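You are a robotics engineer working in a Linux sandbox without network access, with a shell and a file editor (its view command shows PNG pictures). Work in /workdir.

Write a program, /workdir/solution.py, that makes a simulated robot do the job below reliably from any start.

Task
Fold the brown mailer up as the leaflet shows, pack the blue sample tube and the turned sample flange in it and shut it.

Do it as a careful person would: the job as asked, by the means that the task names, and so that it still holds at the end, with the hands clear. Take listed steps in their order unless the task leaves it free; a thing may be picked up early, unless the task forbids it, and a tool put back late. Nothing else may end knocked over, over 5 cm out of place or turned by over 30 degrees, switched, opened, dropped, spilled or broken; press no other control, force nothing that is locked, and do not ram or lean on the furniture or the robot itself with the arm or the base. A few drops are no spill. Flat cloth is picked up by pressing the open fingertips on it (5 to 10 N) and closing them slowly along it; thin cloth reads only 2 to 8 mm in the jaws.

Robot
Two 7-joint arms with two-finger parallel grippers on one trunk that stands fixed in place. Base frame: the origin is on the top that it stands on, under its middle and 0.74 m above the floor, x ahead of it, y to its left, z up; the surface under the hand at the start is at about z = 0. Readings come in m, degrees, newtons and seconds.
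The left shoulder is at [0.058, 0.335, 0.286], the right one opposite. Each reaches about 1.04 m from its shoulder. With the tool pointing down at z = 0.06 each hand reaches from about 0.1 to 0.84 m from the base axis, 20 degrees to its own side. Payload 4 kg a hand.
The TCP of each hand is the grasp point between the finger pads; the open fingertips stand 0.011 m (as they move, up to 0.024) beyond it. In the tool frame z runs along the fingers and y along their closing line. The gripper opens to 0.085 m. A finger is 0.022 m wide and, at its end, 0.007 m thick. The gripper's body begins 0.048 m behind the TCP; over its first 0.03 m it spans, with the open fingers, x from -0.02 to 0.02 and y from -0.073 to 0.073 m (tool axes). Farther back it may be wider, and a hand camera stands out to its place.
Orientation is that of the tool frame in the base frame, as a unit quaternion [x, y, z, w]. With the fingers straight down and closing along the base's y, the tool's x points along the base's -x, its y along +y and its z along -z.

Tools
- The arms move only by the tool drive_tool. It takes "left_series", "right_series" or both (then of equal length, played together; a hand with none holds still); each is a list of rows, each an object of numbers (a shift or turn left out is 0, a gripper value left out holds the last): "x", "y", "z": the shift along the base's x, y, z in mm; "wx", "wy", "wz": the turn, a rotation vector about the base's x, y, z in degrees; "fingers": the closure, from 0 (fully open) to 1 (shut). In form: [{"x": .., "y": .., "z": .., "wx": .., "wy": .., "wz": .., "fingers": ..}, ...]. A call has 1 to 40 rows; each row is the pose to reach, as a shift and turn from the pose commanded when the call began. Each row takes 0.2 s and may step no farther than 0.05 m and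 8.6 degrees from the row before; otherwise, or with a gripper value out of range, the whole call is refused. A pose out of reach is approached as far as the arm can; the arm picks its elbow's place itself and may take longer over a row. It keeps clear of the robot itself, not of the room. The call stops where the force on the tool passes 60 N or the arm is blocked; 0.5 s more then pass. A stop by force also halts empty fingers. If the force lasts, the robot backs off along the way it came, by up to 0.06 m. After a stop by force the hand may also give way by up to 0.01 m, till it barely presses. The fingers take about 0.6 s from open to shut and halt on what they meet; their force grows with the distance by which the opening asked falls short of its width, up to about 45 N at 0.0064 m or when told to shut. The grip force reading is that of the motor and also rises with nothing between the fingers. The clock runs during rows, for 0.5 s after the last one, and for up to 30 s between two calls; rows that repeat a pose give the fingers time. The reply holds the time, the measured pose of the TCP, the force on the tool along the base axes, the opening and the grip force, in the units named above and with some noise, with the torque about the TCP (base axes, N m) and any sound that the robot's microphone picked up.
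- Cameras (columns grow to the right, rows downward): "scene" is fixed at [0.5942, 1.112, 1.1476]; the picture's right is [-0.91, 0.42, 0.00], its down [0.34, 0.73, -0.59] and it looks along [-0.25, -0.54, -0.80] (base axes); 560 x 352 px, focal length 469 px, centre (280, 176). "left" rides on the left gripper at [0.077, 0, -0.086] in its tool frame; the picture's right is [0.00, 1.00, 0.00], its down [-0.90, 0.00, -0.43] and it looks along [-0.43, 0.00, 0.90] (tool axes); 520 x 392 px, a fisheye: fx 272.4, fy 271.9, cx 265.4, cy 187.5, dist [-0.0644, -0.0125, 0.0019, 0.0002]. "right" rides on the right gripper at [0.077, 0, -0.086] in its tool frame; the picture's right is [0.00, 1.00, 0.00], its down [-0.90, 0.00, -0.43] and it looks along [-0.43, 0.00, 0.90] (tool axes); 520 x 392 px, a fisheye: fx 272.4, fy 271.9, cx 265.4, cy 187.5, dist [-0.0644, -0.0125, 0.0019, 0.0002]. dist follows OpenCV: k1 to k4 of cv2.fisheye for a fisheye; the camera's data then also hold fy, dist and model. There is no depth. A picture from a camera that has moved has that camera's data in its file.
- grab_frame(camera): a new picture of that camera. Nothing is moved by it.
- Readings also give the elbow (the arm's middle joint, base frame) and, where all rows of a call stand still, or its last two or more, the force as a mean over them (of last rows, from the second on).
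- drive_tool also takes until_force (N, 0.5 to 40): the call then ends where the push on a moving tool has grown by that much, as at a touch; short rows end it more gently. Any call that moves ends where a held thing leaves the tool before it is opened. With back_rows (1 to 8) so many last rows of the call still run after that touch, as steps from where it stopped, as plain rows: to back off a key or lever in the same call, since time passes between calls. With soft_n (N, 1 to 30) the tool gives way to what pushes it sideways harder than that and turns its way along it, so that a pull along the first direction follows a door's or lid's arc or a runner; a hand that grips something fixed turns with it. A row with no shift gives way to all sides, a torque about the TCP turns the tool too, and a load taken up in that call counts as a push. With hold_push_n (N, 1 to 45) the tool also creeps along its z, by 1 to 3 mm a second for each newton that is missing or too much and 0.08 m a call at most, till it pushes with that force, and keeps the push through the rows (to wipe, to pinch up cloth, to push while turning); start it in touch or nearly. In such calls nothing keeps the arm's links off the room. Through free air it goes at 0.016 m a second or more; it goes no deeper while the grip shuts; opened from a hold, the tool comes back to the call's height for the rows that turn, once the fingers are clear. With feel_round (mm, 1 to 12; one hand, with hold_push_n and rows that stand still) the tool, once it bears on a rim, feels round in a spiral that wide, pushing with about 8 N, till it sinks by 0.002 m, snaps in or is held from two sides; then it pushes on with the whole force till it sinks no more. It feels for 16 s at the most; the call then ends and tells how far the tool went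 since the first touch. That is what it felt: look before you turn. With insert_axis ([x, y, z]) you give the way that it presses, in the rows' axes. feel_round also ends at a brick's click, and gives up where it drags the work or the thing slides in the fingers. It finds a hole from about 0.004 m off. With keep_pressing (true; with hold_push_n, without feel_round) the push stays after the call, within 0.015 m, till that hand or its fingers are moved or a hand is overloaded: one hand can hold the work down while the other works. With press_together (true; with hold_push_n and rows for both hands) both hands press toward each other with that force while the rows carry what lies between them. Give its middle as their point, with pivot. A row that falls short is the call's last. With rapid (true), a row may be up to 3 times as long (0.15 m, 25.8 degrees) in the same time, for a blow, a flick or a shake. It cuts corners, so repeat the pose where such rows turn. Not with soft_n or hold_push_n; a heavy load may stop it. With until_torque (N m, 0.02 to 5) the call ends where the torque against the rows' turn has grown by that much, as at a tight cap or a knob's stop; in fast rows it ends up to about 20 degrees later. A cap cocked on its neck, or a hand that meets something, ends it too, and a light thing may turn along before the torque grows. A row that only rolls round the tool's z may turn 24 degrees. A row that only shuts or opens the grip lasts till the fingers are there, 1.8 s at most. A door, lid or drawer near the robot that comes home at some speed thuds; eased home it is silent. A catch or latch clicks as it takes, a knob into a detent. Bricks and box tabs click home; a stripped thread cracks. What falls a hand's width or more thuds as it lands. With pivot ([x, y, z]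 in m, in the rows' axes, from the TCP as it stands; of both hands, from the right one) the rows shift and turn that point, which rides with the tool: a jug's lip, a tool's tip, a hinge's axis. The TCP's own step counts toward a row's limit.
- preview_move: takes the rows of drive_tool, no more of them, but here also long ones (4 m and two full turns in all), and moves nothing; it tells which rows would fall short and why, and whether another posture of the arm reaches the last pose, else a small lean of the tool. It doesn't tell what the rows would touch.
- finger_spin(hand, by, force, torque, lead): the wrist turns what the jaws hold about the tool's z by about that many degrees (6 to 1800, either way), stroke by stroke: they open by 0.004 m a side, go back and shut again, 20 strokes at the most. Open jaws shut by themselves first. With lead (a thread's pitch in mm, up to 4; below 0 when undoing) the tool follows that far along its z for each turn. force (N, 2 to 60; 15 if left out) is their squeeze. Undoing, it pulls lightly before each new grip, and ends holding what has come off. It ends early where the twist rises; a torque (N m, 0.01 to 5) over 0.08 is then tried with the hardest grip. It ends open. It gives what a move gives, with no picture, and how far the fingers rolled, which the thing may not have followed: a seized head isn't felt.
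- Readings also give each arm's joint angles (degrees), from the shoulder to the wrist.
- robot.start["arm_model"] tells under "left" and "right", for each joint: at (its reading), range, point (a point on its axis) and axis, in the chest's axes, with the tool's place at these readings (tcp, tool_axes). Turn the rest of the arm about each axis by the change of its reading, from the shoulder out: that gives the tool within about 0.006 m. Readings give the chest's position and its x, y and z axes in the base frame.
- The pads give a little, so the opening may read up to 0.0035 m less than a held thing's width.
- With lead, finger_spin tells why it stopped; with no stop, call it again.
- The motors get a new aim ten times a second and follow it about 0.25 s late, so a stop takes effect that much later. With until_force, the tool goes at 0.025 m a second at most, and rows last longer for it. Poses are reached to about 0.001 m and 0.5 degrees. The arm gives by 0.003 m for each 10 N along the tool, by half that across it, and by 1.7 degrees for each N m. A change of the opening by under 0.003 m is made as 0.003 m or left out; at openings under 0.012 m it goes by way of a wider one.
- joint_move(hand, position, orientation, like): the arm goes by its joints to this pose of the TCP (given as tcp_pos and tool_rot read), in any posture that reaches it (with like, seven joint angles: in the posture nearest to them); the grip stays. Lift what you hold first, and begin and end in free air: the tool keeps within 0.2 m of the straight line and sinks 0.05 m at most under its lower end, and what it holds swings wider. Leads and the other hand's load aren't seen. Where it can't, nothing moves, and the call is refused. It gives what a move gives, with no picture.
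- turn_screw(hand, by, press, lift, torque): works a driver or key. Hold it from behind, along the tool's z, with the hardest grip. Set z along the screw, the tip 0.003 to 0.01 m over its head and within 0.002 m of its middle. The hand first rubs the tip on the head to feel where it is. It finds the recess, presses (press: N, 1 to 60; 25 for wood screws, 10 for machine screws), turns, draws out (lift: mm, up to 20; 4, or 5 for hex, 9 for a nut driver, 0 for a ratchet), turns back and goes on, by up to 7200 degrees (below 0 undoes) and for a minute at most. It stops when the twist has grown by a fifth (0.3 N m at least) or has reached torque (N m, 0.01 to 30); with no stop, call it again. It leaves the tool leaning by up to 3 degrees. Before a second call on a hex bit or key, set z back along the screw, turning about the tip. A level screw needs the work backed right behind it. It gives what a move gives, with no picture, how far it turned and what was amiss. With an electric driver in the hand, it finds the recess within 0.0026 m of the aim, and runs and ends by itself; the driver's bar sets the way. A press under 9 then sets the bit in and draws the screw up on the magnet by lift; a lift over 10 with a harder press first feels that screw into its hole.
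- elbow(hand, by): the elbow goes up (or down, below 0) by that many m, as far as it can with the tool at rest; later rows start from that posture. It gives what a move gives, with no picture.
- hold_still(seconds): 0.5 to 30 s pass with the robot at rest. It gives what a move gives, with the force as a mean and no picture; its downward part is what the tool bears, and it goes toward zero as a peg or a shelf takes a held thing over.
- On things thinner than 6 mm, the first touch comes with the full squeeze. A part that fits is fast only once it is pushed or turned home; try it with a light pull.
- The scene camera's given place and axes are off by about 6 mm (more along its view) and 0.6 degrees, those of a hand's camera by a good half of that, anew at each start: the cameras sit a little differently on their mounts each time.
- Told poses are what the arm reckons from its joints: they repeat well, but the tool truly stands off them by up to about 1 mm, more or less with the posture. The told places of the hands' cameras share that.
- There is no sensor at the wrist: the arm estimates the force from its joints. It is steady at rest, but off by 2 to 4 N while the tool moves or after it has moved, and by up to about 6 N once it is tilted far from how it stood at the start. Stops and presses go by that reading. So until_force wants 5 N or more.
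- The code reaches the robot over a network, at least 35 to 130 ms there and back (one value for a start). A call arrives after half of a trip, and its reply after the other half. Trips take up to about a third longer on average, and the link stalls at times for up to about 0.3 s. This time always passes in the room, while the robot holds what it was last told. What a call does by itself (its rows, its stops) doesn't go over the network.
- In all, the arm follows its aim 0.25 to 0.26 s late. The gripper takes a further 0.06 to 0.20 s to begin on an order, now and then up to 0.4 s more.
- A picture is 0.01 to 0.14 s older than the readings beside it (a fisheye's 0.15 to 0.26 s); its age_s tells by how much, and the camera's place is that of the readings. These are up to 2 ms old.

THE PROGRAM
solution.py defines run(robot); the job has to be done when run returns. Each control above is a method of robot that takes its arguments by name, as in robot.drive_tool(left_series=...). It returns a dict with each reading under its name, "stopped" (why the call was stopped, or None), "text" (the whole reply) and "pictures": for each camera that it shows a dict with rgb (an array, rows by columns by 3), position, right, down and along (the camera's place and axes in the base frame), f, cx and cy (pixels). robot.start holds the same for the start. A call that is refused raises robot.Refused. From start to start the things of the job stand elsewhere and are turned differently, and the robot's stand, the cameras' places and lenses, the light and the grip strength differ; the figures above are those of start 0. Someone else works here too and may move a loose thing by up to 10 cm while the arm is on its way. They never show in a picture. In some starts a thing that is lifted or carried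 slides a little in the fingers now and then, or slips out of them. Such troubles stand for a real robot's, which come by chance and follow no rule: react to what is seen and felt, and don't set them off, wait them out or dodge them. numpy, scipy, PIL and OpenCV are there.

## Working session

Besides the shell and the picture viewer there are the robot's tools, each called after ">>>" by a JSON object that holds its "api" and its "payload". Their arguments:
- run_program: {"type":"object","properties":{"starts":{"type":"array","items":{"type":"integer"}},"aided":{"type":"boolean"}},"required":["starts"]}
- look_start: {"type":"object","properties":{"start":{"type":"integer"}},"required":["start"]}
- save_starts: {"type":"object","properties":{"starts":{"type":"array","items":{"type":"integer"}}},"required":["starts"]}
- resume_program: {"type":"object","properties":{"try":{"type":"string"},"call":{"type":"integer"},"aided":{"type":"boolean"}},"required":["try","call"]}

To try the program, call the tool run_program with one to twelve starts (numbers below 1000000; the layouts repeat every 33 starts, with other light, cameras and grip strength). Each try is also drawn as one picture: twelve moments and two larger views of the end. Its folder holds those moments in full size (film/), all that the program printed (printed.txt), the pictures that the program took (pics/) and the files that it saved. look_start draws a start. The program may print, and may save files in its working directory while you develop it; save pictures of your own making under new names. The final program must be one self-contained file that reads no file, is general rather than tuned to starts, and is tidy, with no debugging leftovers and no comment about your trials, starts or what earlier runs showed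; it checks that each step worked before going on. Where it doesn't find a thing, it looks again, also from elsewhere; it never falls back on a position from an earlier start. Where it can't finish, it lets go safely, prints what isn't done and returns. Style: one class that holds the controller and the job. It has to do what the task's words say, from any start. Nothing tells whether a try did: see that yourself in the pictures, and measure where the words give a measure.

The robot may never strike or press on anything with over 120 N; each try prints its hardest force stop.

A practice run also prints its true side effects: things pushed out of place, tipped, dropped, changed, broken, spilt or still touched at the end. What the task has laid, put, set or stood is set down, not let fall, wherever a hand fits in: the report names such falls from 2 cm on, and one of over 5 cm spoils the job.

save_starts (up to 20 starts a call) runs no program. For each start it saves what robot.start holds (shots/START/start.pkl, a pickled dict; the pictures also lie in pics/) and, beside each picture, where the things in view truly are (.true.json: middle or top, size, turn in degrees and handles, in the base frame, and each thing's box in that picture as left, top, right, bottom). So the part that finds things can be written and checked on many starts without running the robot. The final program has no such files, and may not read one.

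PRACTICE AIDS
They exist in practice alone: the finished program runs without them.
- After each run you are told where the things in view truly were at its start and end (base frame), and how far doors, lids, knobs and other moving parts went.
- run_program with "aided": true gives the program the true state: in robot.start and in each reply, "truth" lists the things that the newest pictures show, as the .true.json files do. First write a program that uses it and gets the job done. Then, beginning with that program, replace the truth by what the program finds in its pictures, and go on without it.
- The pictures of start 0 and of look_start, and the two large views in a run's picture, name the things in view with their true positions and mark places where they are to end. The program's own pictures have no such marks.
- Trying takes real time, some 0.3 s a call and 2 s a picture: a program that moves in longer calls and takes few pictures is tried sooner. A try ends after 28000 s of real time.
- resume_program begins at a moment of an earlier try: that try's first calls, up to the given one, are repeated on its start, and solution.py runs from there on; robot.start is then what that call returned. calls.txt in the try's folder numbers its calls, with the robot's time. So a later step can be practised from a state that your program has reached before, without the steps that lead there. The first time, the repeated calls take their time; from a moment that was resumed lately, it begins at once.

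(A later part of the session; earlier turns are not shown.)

```bash
cd /workdir; cat src/a_head.py src/b_arm.py
```

```text
"""Fold a roll-end mailer from its flat blank, pack a tube and a flange in it and shut it.

World lengths are in metres. Everything about the mailer is in millimetres in its own frame:
the origin is on the table under the middle of its floor, x runs along the front wall and
y points to the lid. Angles are in degrees unless they are joint angles.
"""
import re
from collections import namedtuple
from functools import cache, partial

import cv2
import numpy as np
from scipy import linalg, ndimage, optimize, sparse
from scipy.sparse.csgraph import dijkstra
from scipy.spatial import cKDTree
from scipy.spatial.transform import Rotation

HANDS = ("left", "right")
OTHER = {"left": "right", "right": "left"}
UP = np.array([0.0, 0.0, 1.0])
GAZE = np.array([0.0, -0.26, 0.966])  # middle of what the fingers leave free of a picture, in the camera's axes
OPEN = 85.0  # widest gap of the fingers, mm
CARD = 3.0  # thickness of the card, mm
ITEM_SIZES = {"tube": (0.045, 0.013), "flange": (0.0, 0.027)}  # half length of the core, and radius round it
ITEM_WIDTHS = {"tube": 19.0, "flange": 52.0}  # mm
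SPARE = 22.0  # how much wider than a thing the fingers open to take it, mm
GRID, GRID_STEP = (25, 45, 36), 0.03  # mailer poses that the planner weighs: depth, length, turn
TABLE_CELLS = np.moveaxis(np.mgrid[-50:51, -80:81, 0:1][..., 0], 0, -1) / 100  # a map of the table, in its frame
REGRIP = 25.0  # cost of one more grip or push, in seconds
ITEM_COST = 50.0  # cost of putting a thing aside
GUARD = 15.0  # force at which a hand stops that goes down round something, N
FOLDED = {"front": 90, "back": 90, "lid": 90, "tuck": 90, **{
    name + mark: 90 for name in ("front ear", "back ear", "outer", "top", "inner", "wing") for mark in "+-"}}
LOCKED = {side: {"front": 88, "back": 88, **{name + mark: 90 for name in ("front ear", "back ear", "outer", "top", "inner")}}
          for side, mark in ((1, "+"), (-1, "-"))}

# A fingertip pose in the mailer's frame. pace is in mm per row, then is what follows on arrival.
Key = namedtuple("Key", "tip rot gap pace then give", defaults=(0.0, 20.0, None, None))
# One two-handed fold: alternative lists of keys for the working hand, the mailer's shapes on the
# way, where the other hand may hold it and how hard, the least angles that creases must keep,
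# the force with which the hold pushes sideways against the stroke, and how many tabs click home.
Fold = namedtuple("Fold", "name strokes shapes holds force least brace tabs", defaults=((0, 0), 0))
# Over the grid of poses: a fold's slack and the slack for moving the mailer before it; the
# footprints of the fold and of the mailer before it.
Stage = namedtuple("Stage", "slack free busy covered")
# A move of the flat blank: a hand, its key and the direction in which it pushes an edge (None if it
# rubs on top); the poses of the blank on the way, and those with which the key goes.
Push = namedtuple("Push", "hand key inward way track")
Policy = namedtuple("Policy", "here moved onward")
Fit = namedtuple("Fit", "pose shape share doubt doubts")


class Failed(Exception):
    """A step did not work."""


def mirrored(points):
    return [(-x, y) for x, y in reversed(points)]


def blank_panels():
    """name: (parent, point on the crease, crease axis, outline on the flat blank)."""
    notch = [(10 * np.cos(a), -121.5 + 10 * np.sin(a)) for a in np.linspace(np.pi, 0, 5)]
    tuck = [(86.5, 236.4), (86.5, 271), (85, 278), (81.5, 284.5), (74.5, 290), (65, 292.5)]
    panels = {
        "floor": (None, (0, 0), (1, 0), [(-103.2, -59), (103.2, -59), (103.2, 59), (-103.2, 59)]),
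        "front": ("floor", (0, -59), (-1, 0),
                  [(-100, -59), (-100, -121.5)] + notch + [(100, -121.5), (100, -59)]),
        "back": ("floor", (0, 59), (1, 0), [(-100, 59), (100, 59), (100, 122), (-100, 122)]),
        "lid": ("back", (0, 122), (1, 0), [(-92, 122), (92, 122), (92, 236.4), (-92, 236.4)]),
        "tuck": ("lid", (0, 236.4), (1, 0), tuck + mirrored(tuck)),
    }
    ear = [(100, 61.7), (150.5, 61.7), (154.5, 65.5), (154.5, 103), (129.5, 117.3), (100, 119)]
    tab = [(233, 19), (235, 20), (235, 41), (233, 42), (233, 53), (173.1, 55.2)]
    inner = [(x, -y) for x, y in reversed(tab)] + tab
    wing = [(92, 124), (100, 125.5), (109.5, 129.7), (118, 136), (128.5, 147), (137, 158), (145.3, 172),
            (145.3, 210.5), (92, 229.5)]
    for side, mark in ((1, "+"), (-1, "-")):
        for name, parent, crease, outline in (
                ("front ear", "front", 100, [(x, -y) for x, y in reversed(ear)]),
                ("back ear", "back", 100, ear),
                ("outer", "floor", 103.2, [(103.2, -59), (166.3, -59), (166.3, 59), (103.2, 59)]),
                ("top", "outer" + mark, 166.3, [(166.3, -55.2), (173.1, -55.2), (173.1, 55.2), (166.3, 55.2)]),
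                ("inner", "top" + mark, 173.1, inner),
                ("wing", "lid", 92, wing)):
            panels[name + mark] = (parent, (side * crease, 0), (0, -side),
                                   outline if side > 0 else mirrored(outline))
    return {name: (parent, np.array([*point, CARD / 2]), np.array([*axis, 0.0]), np.array(outline, float))
            for name, (parent, point, axis, outline) in panels.items()}


PANELS = blank_panels()


def unit(vector):
    vector = np.asarray(vector, float)
    return vector / np.linalg.norm(vector, axis=-1, keepdims=True)


def turn(axis, degrees):
    return Rotation.from_rotvec(np.asarray(axis, float) * np.radians(degrees)).as_matrix()


def spin(angle, first=0, second=1):
    """Rotation matrices that turn one coordinate axis toward another by angles in radians."""
    angle = np.asarray(angle, float)
    rot = np.zeros(angle.shape + (3, 3)) + np.eye(3)
    rot[..., first, first] = rot[..., second, second] = np.cos(angle)
    rot[..., second, first] = np.sin(angle)
    rot[..., first, second] = -np.sin(angle)
    return rot


def wrap(angle):
    return (angle + np.pi) % (2 * np.pi) - np.pi


def heading(degrees):
    return np.array([np.cos(np.radians(degrees)), np.sin(np.radians(degrees))])


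def attitude(camera, lean=(0, 0)):
    """Tool axes with the fingers down, the camera to one side and the wrist leaning toward x and y."""
    along = -unit([*np.tan(np.radians(lean)), 1.0])
    side = np.array([*camera, 0.0])
    side = unit(side - along * (side @ along))
    return np.column_stack([side, np.cross(along, side), along])


def tip_reach(gap):
    """How far the fingertips stand beyond the TCP at a gap, both in mm."""
    return np.sqrt(57.5 ** 2 - (np.asarray(gap) / 2 - 5.7) ** 2) - 33.0


def panel_frames(shape):
    """Rotation and shift that take each panel from the flat blank to a shape (crease angles by name)."""
    frames = {None: (np.eye(3), np.zeros(3))}
    for name, (parent, point, axis, _) in PANELS.items():
        rot, shift = frames[parent]
        bend = turn(axis, shape.get(name, 0.0))
        frames[name] = (rot @ bend, shift + rot @ (point - bend @ point))
    return frames


def rim_points(outline, spacing):
    """Evenly spaced points round an outline, and its outward normals there."""
    points, normals = [], []
    for start, end in zip(outline, np.roll(outline, -1, axis=0)):
        count = max(1, round(np.linalg.norm(end - start) / spacing))
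        points.append(start + np.outer((np.arange(count) + 0.5) / count, end - start))
        normals.append(np.tile(unit([end[1] - start[1], start[0] - end[0]]), (count, 1)))
    return np.vstack(points), np.vstack(normals)


RIMS = {name: np.array([np.pad(rim_points(panel[3], 5)[0], ((0, 0), (0, 1)), constant_values=height) for height in (0, CARD)])
        for name, panel in PANELS.items()}  # points round each panel on its two faces
RIM_ENDS = np.cumsum([rim.shape[1] for rim in RIMS.values()])
RIM_NEXT, RIM_LAST = (np.concatenate([np.roll(part, shift) for part in np.split(np.arange(RIM_ENDS[-1]), RIM_ENDS[:-1])])
                      for shift in (-1, 1))
RIM_NORMALS = np.vstack([rim_points(panel[3], 5)[1] for panel in PANELS.values()])
RIM_SMOOTH = (RIM_NORMALS[RIM_NEXT] * RIM_NORMALS[RIM_LAST]).sum(-1) > 0.8


@cache
def panel_points(name, spacing, filled):
    """Points on the rim of a panel of the flat blank and, if filled, all over it."""
    outline = PANELS[name][3]
    flat = np.vstack([outline, rim_points(outline, spacing)[0]])
    if filled:
        low, high = outline.min(0), outline.max(0)
        grid = np.mgrid[low[0]:high[0]:spacing, low[1]:high[1]:spacing].reshape(2, -1).T
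        contour = outline.astype(np.float32)
        flat = np.vstack([flat] + [p for p in grid if cv2.pointPolygonTest(contour, tuple(p), False) > 0])
    return np.column_stack([flat, np.full(len(flat), CARD / 2)])


def card_points(shape, spacing, filled=True):
    """Points on the mailer in a shape, in its own frame, in metres."""
    frames = panel_frames(shape)
    cloud = np.vstack([panel_points(name, spacing, filled) @ frames[name][0].T + frames[name][1] for name in PANELS])
    return cloud[np.unique(np.round(cloud / (0.6 * spacing)), axis=0, return_index=True)[1]] / 1000


def hand_balls(gap):
    """Spheres that cover a hand: centres in the tool frame and radii, in metres."""
    tip = float(tip_reach(gap))
    balls = [(0, side * y, z, r) for side in (1, -1) for y, z, r in (
        (gap / 2 + 4, tip - 10, 11), (gap / 2 + 7, tip - 29, 14), (gap / 2 + 14, tip - 49, 19),
        (42 + gap / 8, -62, 21))]
    balls += [(0, 0, -80, 36), (0, 0, -115, 42), (0, 0, -160, 44), (0, 0, -210, 45), (0, 0, -260, 46),
              (0, 0, -309, 56), (76, 0, -102, 27), (52, 24, -176, 28), (52, -24, -176, 28)]
    balls = np.array(balls) / 1000
    return balls[:, :3], balls[:, 3]


def placed(pose, points):
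    """Points of a thing's own frame in the world, for one pose (x, y, yaw) or many."""
    pose = np.asarray(pose, float)
    return points @ np.swapaxes(spin(pose[..., 2]), -1, -2) + (pose * [1, 1, 0])[..., None, :]


def local(pose, points):
    """World points in the frame of a thing at a pose (x, y, yaw)."""
    return (points - np.array([pose[0], pose[1], 0.0])) @ spin(pose[2])


def tool_pose(pose, key):
    """TCP position and tool axes in the world for a key, with the mailer at one pose or many."""
    tcp = (np.asarray(key.tip, float) - key.rot[:, 2] * tip_reach(key.gap)) / 1000
    return placed(pose, tcp[None])[..., 0, :], spin(np.asarray(pose)[..., 2]) @ key.rot


def ball_gap(first, first_radii, second, second_radii):
    """Least distance between two sets of spheres."""
    square = ((first ** 2).sum(-1)[..., :, None] + (second ** 2).sum(-1)[..., None, :]
              - 2 * first @ np.swapaxes(second, -1, -2))
    return (np.sqrt(np.maximum(square, 0)) - first_radii[:, None] - second_radii).min((-1, -2))


def duration(turns):
    """Roughly the seconds that an arm needs for turns of its six joints."""
    return (np.abs(turns) * [2.2, 2.2, 2.2, 1.7, 1.7, 1.7]).max(-1)


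def composed(pose, step):
    """Poses after steps that are given in the frames of those poses."""
    cos, sin = np.cos(pose[..., 2]), np.sin(pose[..., 2])
    return pose + np.stack([cos * step[..., 0] - sin * step[..., 1], sin * step[..., 0] + cos * step[..., 1],
                            step[..., 2] + 0 * cos], axis=-1)


def between(first, second, spacing=0.012):
    """Poses of the mailer on the straight way from one pose to another."""
    step = np.r_[second[:2] - first[:2], wrap(second[2] - first[2])]
    return first + np.outer(np.linspace(0, 1, 2 + int(np.linalg.norm(step * [1, 1, 0.25]) / spacing)), step)


def key_balls(key):
    """The spheres of a hand at a key, in the mailer's frame."""
    position, rot = tool_pose(np.zeros(3), key)
    centres, radii = hand_balls(key.gap)
    return position + centres @ rot.T, radii


def raised(key, height):
    """The key lifted so that the lowest corner of the fingertips is at a height over it."""
    return key._replace(tip=np.asarray(key.tip) + (height + 11 * abs(key.rot[2, 0])) * UP)


def withdrawn(key, distance):
    """The key drawn back along the fingers."""
    return key._replace(tip=np.asarray(key.tip) - distance * key.rot[:, 2], pace=20.0, then=None)


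def told_place(picture):
    """Position and axes (right, down, along) of a picture's camera."""
    return np.array(picture["position"], float), np.column_stack([picture[axis] for axis in ("right", "down", "along")])


def project(picture, points):
    """Pixel positions of world points in a picture."""
    x, y, z = np.moveaxis((points - picture["position"]) @ picture["axes"], -1, 0)
    radius = np.hypot(x, y) + 1e-9
    angle = np.minimum(np.arctan2(radius, z), 1.4)
    if picture.get("model") == "fisheye":
        spread = angle * np.polyval([*picture["dist"][::-1], 1], angle ** 2)
    else:
        spread = np.tan(angle)
    return np.stack([picture["cx"] + picture["f"] * spread * x / radius,
                     picture["cy"] + picture.get("fy", picture["f"]) * spread * y / radius], axis=-1)


def rays(picture, stride):
    """Directions, in the camera's axes, of the middles of square blocks of pixels."""
    rows, columns = np.indices(np.array(picture["rgb"].shape[:2]) // stride) * stride + (stride - 1) / 2
    x, y = (columns - picture["cx"]) / picture["f"], (rows - picture["cy"]) / picture.get("fy", picture["f"])
    if picture.get("model") != "fisheye":
        return unit(np.dstack([x, y, np.ones_like(x)]))
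    spread, angles = np.hypot(x, y) + 1e-9, np.linspace(0, 1.45, 60)
    angle = np.interp(spread, angles * np.polyval([*picture["dist"][::-1], 1], angles ** 2), angles)
    return np.dstack([np.sin(angle) * x / spread, np.sin(angle) * y / spread, np.cos(angle)])


def hidden(origin, directions, centres, radii):
    """Which rays from an origin meet any of some spheres that do not hold the origin."""
    offsets = centres - origin[..., None, :]
    square = (offsets ** 2).sum(-1) - radii ** 2
    return (directions @ np.swapaxes(offsets, -1, -2) > np.sqrt(np.where(square > 0, square, np.inf))[..., None, :]).any(-1)


def sampled(image, pixels):
    """Values of an image between its pixels, zero outside it."""
    return ndimage.map_coordinates(image, np.moveaxis(pixels[..., ::-1], -1, 0), order=1)


def lattice(spans, steps):
    """All combinations of evenly spaced numbers, each from minus to plus its span."""
    axes = [np.arange(-int(span / step), int(span / step) + 1) * step for span, step in zip(spans, steps)]
    return np.stack(np.meshgrid(*axes, indexing="ij"), axis=-1).reshape(-1, len(axes))


def box_rim(half_x, half_y, height, spacing):
    """Points round a level rectangle."""
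    flat = rim_points(np.array([(-1, -1), (1, -1), (1, 1), (-1, 1)]) * [half_x, half_y], spacing)[0]
    return np.column_stack([flat, np.full(len(flat), height)])


def circle(radius, height, count=24):
    return np.array([(*(radius * heading(angle)), height) for angle in np.arange(count) * 360 / count])
class MailerJob:
    """The controller of the two arms and the job that they do."""

    def __init__(self, robot):
< truncated lines 314-414 >
...m.reduce([distance, 0.39 - x, np.maximum(0.33 - x, height - 0.1),
                                  np.hypot(small, np.maximum(height - 0.075, 0)) - 0.01])

    @staticmethod
    def post_distance(points, x, y, height):
        return np.sqrt((points[..., 0] - x) ** 2 + (points[..., 1] - y) ** 2
                       + np.maximum(points[..., 2] - height, 0) ** 2)

    def trunk_distance(self, points):
        """Distance of points from the camera mast and the columns of the arms."""
        distance = np.minimum(self.post_distance(points, -0.015, 0, 1.0) - 0.04,
                              self.post_distance(points, 0.015, 0, 0.08) - 0.07)
        for x, y, z in self.shoulder.values():
            distance = np.minimum(distance, self.post_distance(points, x, y, z) - 0.06)
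        return distance

    def item_distance(self, points, items=None):
        """Distance of points from the things to pack."""
        distance = np.ones(points.shape[:-1])
        for name, pose in (self.items if items is None else items).items():
            half, radius = ITEM_SIZES[name]
            x, y, z = np.moveaxis(local(pose, points), -1, 0)
            distance = np.minimum(distance, np.sqrt(np.maximum(np.abs(x) - half, 0) ** 2 + y ** 2
                                                    + np.maximum(z - 0.01, 0) ** 2) - radius)
        return distance

    def table_margin(self, points):
        """How far points lie inside the table's edges."""
        return ([0.4, 0.7] - np.abs(local(self.table, points)[..., :2])).min(-1)

    def arm_clearance(self, balls, radii):
        """Clearance of an arm's spheres from the room and the trunk."""
        return np.minimum((self.room_distance(balls) - radii).min(-1),
                          (self.trunk_distance(balls[..., :-3, :]) - radii[:-3]).min(-1))

    def reach(self, hand, position, rot, gap):
        """Joint angles, slack and spheres of an arm at tool poses."""
        angles, slack = self.joints(hand, position, rot)
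        balls, radii = self.arm_balls(hand, position, rot, self.forward(hand, angles)[2], gap)
        return angles, np.minimum(slack, self.arm_clearance(balls, radii) - 0.01), balls, radii

    # ---- Motion

    def call(self, control, **arguments):
        try:
            self.reading = getattr(self.robot, control)(**arguments)
        except self.robot.Refused as refusal:
            raise Failed(f"the robot refused a move ({refusal})") from refusal
        self.clicks += sum(line.count("click") for line in self.reading["text"].splitlines() if "heard" in line)
        return self.reading

    def drive(self, ways, **options):
        """Lead hands through lists of (position, axes, gap, metres per row); False if stopped short."""
        rows = {hand: [] for hand in ways}
        last = {hand: (*self.aim[hand], self.gap[hand]) for hand in ways}
        for goals in zip(*ways.values()):
            turns = [Rotation.from_matrix(goal[1] @ last[hand][1].T).as_rotvec()
                     for hand, goal in zip(ways, goals)]
            count = max(max(np.linalg.norm(goal[0] - last[hand][0]) / goal[3], np.linalg.norm(rotvec) / 0.145,
                            abs(goal[2] - last[hand][2]) / (2000 * goal[3]))
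                        for hand, goal, rotvec in zip(ways, goals, turns))
            count = max(1, int(np.ceil(count - 1e-6)))
            for hand, (position, rot, gap, _), rotvec in zip(ways, goals, turns):
                start, start_rot, start_gap = last[hand]
                for share in np.arange(1, count + 1) / count:
                    rows[hand].append((start + (position - start) * share,
                                       Rotation.from_rotvec(rotvec * share).as_matrix() @ start_rot,
                                       start_gap + (gap - start_gap) * share))
                last[hand] = (position, rot, gap)
        while any(rows.values()):
            size = min(self.chunk_size(hand, rows[hand]) for hand in rows)
            stop = self.call("drive_tool", **options, **{
                hand + "_series": [self.row(hand, *goal) for goal in rows[hand][:size]] for hand in rows})["stopped"]
            if stop:
                rows = {hand: rows.get(hand, [(*self.aim[hand], self.gap[hand])] * max(map(len, rows.values())))
                        for hand in {*rows, self.holder} - {None}}
                self.aim = {hand: self.measured(hand) for hand in HANDS}
                if "left the tool" not in stop or self.load is not None:
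                    return False
                size = min(int(re.search(r"\d+", stop).group()), len(rows[next(iter(ways))]) - 1)
                self.gap.update({hand: rows[hand][size][2] for hand in rows})
                return self.drive({hand: [(*goal, 0.049) for goal in rows[hand][size:]] for hand in rows}, **options)
            for hand in rows:
                self.aim[hand], self.gap[hand] = rows[hand][:size][-1][:2], rows[hand][:size][-1][2]
            rows = {hand: rows[hand][size:] for hand in rows}
        return True

    def chunk_size(self, hand, rows):
        """How many rows fit in one call; their turn from its start must stay short of a half turn."""
        for index, (_, rot, _) in enumerate(rows[:40]):
            if np.trace(rot @ self.aim[hand][1].T) < -0.9:
                return index
        return 40

    def row(self, hand, position, rot, gap):
        shift = (position - self.aim[hand][0]) * 1000
        rotvec = Rotation.from_matrix(rot @ self.aim[hand][1].T).as_rotvec(degrees=True)
        values = [*shift, *rotvec, np.clip(1 - gap / OPEN, 0, 1)]
        return dict(zip(("x", "y", "z", "wx", "wy", "wz", "fingers"), map(float, values)))

    def opening(self, hand):
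        return self.reading[hand + "_opening"] * 1000

    def force(self, hand):
        return np.array(self.reading[hand + "_wrist_force"], float)

    def move(self, hand, position=None, rot=None, gap=None, pace=0.04, **options):
        goal = (self.aim[hand][0] if position is None else position, self.aim[hand][1] if rot is None else rot,
                self.gap[hand] if gap is None else gap, pace)
        return self.drive({hand: [goal]}, **options)

    def settle(self, hand):
        """In free air: take up any difference between where the hand is and where it was sent."""
        position, rot = self.aim[hand]
        for _ in range(3):
            found, found_rot = self.measured(hand)
            if np.linalg.norm(found - position) < 0.002 and np.trace(found_rot @ rot.T) > 2.9995:
                return
            self.aim[hand] = (found, found_rot)
            self.move(hand, position, rot)
        self.aim[hand] = self.measured(hand)
        raise Failed(f"the {hand} hand does not get where it is sent")

    def straighten(self, hand):
        """In free air: bring an elbow that has swung sideways back over the line from shoulder to wrist."""
        angles = self.joints(hand, *self.aim[hand])[0]
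        if np.linalg.norm(self.forward(hand, angles)[2] - self.reading[hand + "_elbow"]) > 0.04:
            self.call("elbow", hand=hand, by=0.3)
        if abs(self.reading[hand + "_joint angles"][2]) > 50 and self.aim[hand][0][2] > 0.2:
            pan, lift, bend, twist, flex, roll = np.degrees(angles)
            side = 1 if hand == "left" else -1
            self.call("joint_move", hand=hand, position=list(map(float, self.aim[hand][0])),
                      orientation=list(map(float, Rotation.from_matrix(self.aim[hand][1]).as_quat())),
                      like=list(map(float, (-side * pan, lift, 0, bend, side * twist, flex, side * roll))))

    def free_space(self, hand, gap):
        """A function that gives the clearance of an arm at joint angles from everything around it.

        Till the table has been surveyed, the hand stays above the height of what may stand on it.
        """
        card = cKDTree(placed(self.pose, card_points(self.shape, 12))) if self.pose is not None else None
        other = self.present_balls(OTHER[hand])

        def clearance(angles):
            position, rot, elbow = self.forward(hand, angles)
            balls, radii = self.arm_balls(hand, position, rot, elbow, gap)
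            if self.load is not None and self.load[0] == hand:
                balls = np.concatenate([position[:, None] + self.load[1] @ np.swapaxes(rot, -1, -2), balls], axis=1)
                radii = np.r_[self.load[2], radii]
            near = np.minimum(self.item_distance(balls), balls[..., 2])
            if card is None:
                near[:, :9] -= 0.28
            else:
                near = np.minimum(near, card.query(balls, distance_upper_bound=0.15)[0])
            return np.minimum.reduce([(near - radii).min(-1), self.arm_clearance(balls, radii) - 0.005,
                                      ball_gap(balls, radii, *other) - 0.015,
                                      self.joint_slack(hand, angles) + 0.02])
        return clearance

    def route(self, hand, goal, clearance):
        """A list of joint angles that leads to a goal with room to spare, or None."""
        start = self.posture(hand)
        ends = np.array([start, goal])
        allowed = np.minimum(clearance(ends) - 0.002, 0.02)
        weight = np.array([0.6, 0.6, 0.5, 0.3, 0.35, 0.1])

        def passable(first, second):
            count = 2 + int(np.abs((second - first) * weight).sum() / 0.012)
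            angles = np.linspace(first, second, count)
            away = np.abs((angles[:, None] - ends) * weight).sum(-1)
            return (clearance(angles) >= np.minimum((allowed + 0.1 * away).min(-1), 0.02)).all()

        def lifted(angles, height):
            position, rot, _ = self.forward(hand, angles)
            return angles + wrap(self.joints(hand, position + height * UP, rot)[0] - angles)

        paths = [np.array([start, lifted(start, a), lifted(goal, b), goal])
                 for a in (0, 0.05, 0.12, 0.2, 0.3) for b in (0, 0.05, 0.12, 0.2, 0.3)]
        for path in sorted(paths, key=lambda path: duration(np.diff(path, axis=0)).sum()):
            if all(passable(a, b) for a, b in zip(path, path[1:])):
                return path
        trees = [([start], [0]), ([goal], [0])]
        for attempt in range(900):
            aim = start + (goal - start) * self.random.uniform() + self.random.normal(size=6) * [.7, .4, .4, .5, .5, .7]
            tips = {}
            for side in (attempt % 2, 1 - attempt % 2):
                nodes, parents = trees[side]
                distance = np.abs((np.array(nodes) - aim) * weight).sum(-1)
                parent = distance.argmin()
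                if not tips:
                    aim = nodes[parent] + (aim - nodes[parent]) * min(1, 0.15 / distance[parent])
                if not passable(nodes[parent], aim):
                    break
                nodes.append(aim)
                parents.append(parent)
                tips[side] = [len(nodes) - 1]
                while tips[side][-1]:
                    tips[side].append(parents[tips[side][-1]])
            if len(tips) == 2:
                nodes = [trees[0][0][i] for i in tips[0][::-1]] + [trees[1][0][i] for i in tips[1][1:]]
                path = [0]
                while path[-1] < len(nodes) - 1:
                    path.append(next(i for i in range(len(nodes) - 1, path[-1], -1)
                                     if i == path[-1] + 1 or passable(nodes[path[-1]], nodes[i])))
                return np.array(nodes)[path]
        return None

    def travel(self, hand, position, rot, gap=None, insist=True):
        """Bring a hand through free air to a pose, moving the other one aside if it is free and in the way."""
        gap = self.gap[hand] if gap is None else gap
        goal = self.joints(hand, position, rot)[0]
        path = self.route(hand, goal, self.free_space(hand, max(gap, self.gap[hand])))
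        if path is None and insist and self.holder is None:
            self.park(OTHER[hand], self.reach(hand, position, rot, gap)[2:], wide=True)
            path = self.route(hand, goal, self.free_space(hand, max(gap, self.gap[hand])))
        if path is None:
            raise Failed(f"no free way for the {hand} hand")
        way, last = [], self.aim[hand]
        angles = np.vstack([np.linspace(a, b, 2 + int(np.abs(b - a).max() / 0.01))[1:]
                            for a, b in zip(path, path[1:])])
        poses = list(zip(*self.forward(hand, angles)[:2]))
        for this, following in zip(poses, poses[1:]):
            if np.linalg.norm(following[0] - last[0]) > 0.045 or np.trace(following[1] @ last[1].T) < 2.98:
                way.append((*this, gap, 0.049))
                last = this
        way.append((position, rot, gap, 0.049))
        for part in np.array_split(np.arange(len(way)), 1 + len(way) // 22):
            if not self.drive({hand: way[part[0]:part[-1] + 1]}):
                raise Failed(f"the {hand} hand met something on its way")
            self.straighten(hand)
        self.settle(hand)

    def travel_to_best(self, hand, positions, rots, costs, gap=None):
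        """Bring a hand to the cheapest of some poses to which there is a free way."""
        gap = self.gap[hand] if gap is None else gap
        clearance = self.free_space(hand, max(gap, self.gap[hand]))
        for index in np.argsort(costs)[:4]:
            if np.isfinite(costs[index]) and self.route(
                    hand, self.joints(hand, positions[index], rots[index])[0], clearance) is not None:
                self.travel(hand, positions[index], rots[index], gap, insist=False)
                return True
        return False

    def travel_costs(self, hand, positions, rots):
        """Seconds to each of some poses; endless where a pose is out of reach or cramped."""
        angles, slack = self.joints(hand, positions, rots)
        good = np.flatnonzero(slack > 0.02)
        good = good[self.free_space(hand, OPEN)(angles[good]) > 0.03]
        costs = np.full(len(angles), np.inf)
        costs[good] = duration(angles[good] - self.posture(hand))
        return costs

    def park(self, hand, avoid, wide=False):
        """Take a hand up and out of the way of some spheres; if wide, far over to its own side."""
        pan, radius, height, roll = (lattice((2.4, 0.06, 0.06, 2), (0.2, 0.06, 0.06, 0.5)) + [0, 0.34, 0.33, 0]).T
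        positions = self.shoulder[hand] * [1, 1, 0] + radius[:, None] * spin(pan)[..., 0] + height[:, None] * UP
        rots = spin(pan - roll) @ attitude((1, 0))
        balls, radii = self.reach(hand, positions, rots, self.gap[hand])[2:]
        distance, nearest = cKDTree(avoid[0]).query(balls)
        room = (distance - radii - avoid[1][nearest]).min(-1)
        costs = (self.travel_costs(hand, positions, rots) + 60 * np.maximum(0.12 - room, 0)
                 + (8 if wide else 1) * np.abs(pan - (1 if hand == "left" else -1)))
        if not self.travel_to_best(hand, positions, rots, costs):
            raise Failed(f"the {hand} hand cannot get out of the way")
```

```bash
cd /workdir; sed -n 1,112p src/b_arm.py
```

```text
class MailerJob:
    """The controller of the two arms and the job that they do."""

    def __init__(self, robot):
        self.robot = robot
        self.reading = robot.start
        self.random = np.random.default_rng(0)
        self.aim = {hand: self.measured(hand) for hand in HANDS}
        self.gap = {hand: OPEN for hand in HANDS}
        self.shoulder, self.links, self.eye = {}, {}, {}
        for hand in HANDS:
            model = robot.start["arm_model"][hand]
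            points = np.array(model["point"] + [model["tcp"]]) + robot.start["chest position"]
            self.shoulder[hand] = np.array([points[0, 0], points[0, 1], points[1, 2]])
            self.links[hand] = np.linalg.norm(np.diff(points[1::2], axis=0), axis=1)
            (position, rot), (place, axes) = self.aim[hand], told_place(robot.start["pictures"][hand])
            self.eye[hand] = ((place - position) @ rot, rot.T @ axes)  # the hand's camera in the tool frame
        self.table = None  # pose of the table top
        self.leaflet = None  # pose of the leaflet's stand
        self.clutter = np.ones(TABLE_CELLS.shape[:2])  # over the table: distance from things that are not of the job
        self.items = {}  # poses of the things to pack that still lie on the table
        self.pose = None  # pose of the mailer
        self.shape = dict.fromkeys(FOLDED, 0.0)  # its crease angles
        self.other_shapes = []  # less likely ones, till it is measured again
        self.holder = None  # the hand that holds the mailer
        self.load = None  # the hand that carries a thing, and the thing's spheres in its tool frame
        self.clicks = 0  # how many clicks have been heard in the present step
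        self.item_cost = ITEM_COST
        self.undone = []  # the steps that are still open
        self.hold_lists = {}
        self.casts = {}  # each camera's tint of the grey mat
        # How each camera sits off its told place (mm, degrees) and how far it blurs edges outward (pixels).
        self.mounts = {camera: np.zeros(7) for camera in (*HANDS, "scene")}
        self.mount_spread = np.diag(np.outer([1, 1, 1.8], [3.5] * 3 + [0.35] * 4).ravel() ** 2)

    # ---- Arm model: the elbow stays above the line from shoulder to wrist.

    def measured(self, hand):
        return (np.array(self.reading[hand + "_tcp_pos"], float),
                Rotation.from_quat(self.reading[hand + "_tool_rot"]).as_matrix())

    def joints(self, hand, position, rot):
        """Six joint angles that reach tool poses, and the slack left to reach and joint limits."""
        upper, fore, tool = self.links[hand]
        wrist = position - tool * rot[..., 2] - self.shoulder[hand]
        distance = np.linalg.norm(wrist, axis=-1)
        pan = np.arctan2(wrist[..., 1], wrist[..., 0])
        bend = np.arccos(np.clip((distance ** 2 - upper ** 2 - fore ** 2) / (2 * upper * fore), -1, 1))
        lift = (np.arccos(wrist[..., 2] / distance)
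                - np.arctan2(fore * np.sin(bend), upper + fore * np.cos(bend)))
        rest = np.swapaxes(spin(pan) @ spin(lift + bend, 2, 0), -1, -2) @ (rot * [-1, -1, 1])
        angles = np.stack([pan, lift, bend, np.arctan2(rest[..., 1, 2], rest[..., 0, 2]),
                           np.arccos(np.clip(rest[..., 2, 2], -1, 1)),
                           np.arctan2(rest[..., 2, 1], -rest[..., 2, 0])], axis=-1)
        return angles, np.minimum(self.joint_slack(hand, angles), np.minimum(distance - 0.25, 0.722 - distance))

    def posture(self, hand):
        """The joint angles at which an arm stands."""
        angles = self.joints(hand, *self.aim[hand])[0]
        roll = np.radians(self.reading[hand + "_joint angles"][6]) * (1 if hand == "left" else -1)
        return np.r_[angles[:5], roll + wrap(angles[5] - roll)]

    def joint_slack(self, hand, angles):
        """Distance from the joints' limits; the wrist also keeps in front of the mast and off the shoulder's axis."""
        least, most = (-100, 150) if hand == "left" else (-150, 100)
        low, high = np.radians([[least, -40, 10, -140, 14, -170], [most, 100, 146, 140, 113, 170]])
        radius = np.sin(np.cumsum(angles[..., 1:3], axis=-1)) @ self.links[hand][:2]
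        return np.minimum((np.minimum(angles - low, high - angles) * [0.3, 0.3, 1.0, 0.3, 0.3, 0.2]).min(-1),
                          radius - 0.2)

    def forward(self, hand, angles):
        """TCP position, tool axes and elbow for six joint angles."""
        upper, fore, tool = self.links[hand]
        pan, lift, bend, twist, flex, roll = np.moveaxis(angles, -1, 0)
        elbow = self.shoulder[hand] + upper * (spin(pan) @ spin(lift, 2, 0))[..., 2]
        forearm = spin(pan) @ spin(lift + bend, 2, 0)
        rot = forearm @ spin(twist) @ spin(flex, 2, 0) @ spin(roll) * [-1, -1, 1]
        return elbow + fore * forearm[..., 2] + tool * rot[..., 2], rot, elbow

    def arm_balls(self, hand, position, rot, elbow, gap):
        """Spheres that cover the hand, the forearm and the upper arm."""
        centres, radii = hand_balls(gap)
        wrist = position - self.links[hand][2] * rot[..., 2]
        limbs = [wrist + (elbow - wrist) * share for share in (0.25, 0.5, 0.75, 1.0)]
        limbs += [elbow + (self.shoulder[hand] - elbow) * share for share in (0.2, 0.4, 0.6)]
        return (np.concatenate([position[..., None, :] + centres @ np.swapaxes(rot, -1, -2),
                                np.stack(limbs, axis=-2)], axis=-2),
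                np.r_[radii, 0.05, 0.05, 0.055, 0.07, 0.055, 0.055, 0.055])

    def present_balls(self, hand):
        return self.arm_balls(hand, *self.measured(hand), np.array(self.reading[hand + "_elbow"]), self.gap[hand])

    # ---- Room model

    def room_distance(self, points):
        """Distance of points from the leaflet, the window and rail behind the table, and small things."""
        along, depth, height = np.moveaxis(local(self.leaflet, points), -1, 0)
        profile = np.maximum(np.maximum(0.453 * height - 0.891 * (depth + 0.0965), height - 0.265),
                             0.976 * (depth - 0.0965) + 0.216 * height)
        beyond = np.abs(along) - 0.21
        distance = (np.hypot(np.maximum(profile, 0), np.maximum(beyond, 0))
                    + np.minimum(np.maximum(profile, beyond), 0))
        x, y, _ = np.moveaxis(local(self.table, points), -1, 0)
        small = self.clutter[np.clip(x * 100 + 50.5, 0, 100).astype(int), np.clip(y * 100 + 80.5, 0, 160).astype(int)]
        return np.minimum.reduce([distance, 0.39 - x, np.maximum(0.33 - x, height - 0.1),
                                  np.hypot(small, np.maximum(height - 0.075, 0)) - 0.01])

    @staticmethod
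    def post_distance(points, x, y, height):
        return np.sqrt((points[..., 0] - x) ** 2 + (points[..., 1] - y) ** 2
                       + np.maximum(points[..., 2] - height, 0) ** 2)
```

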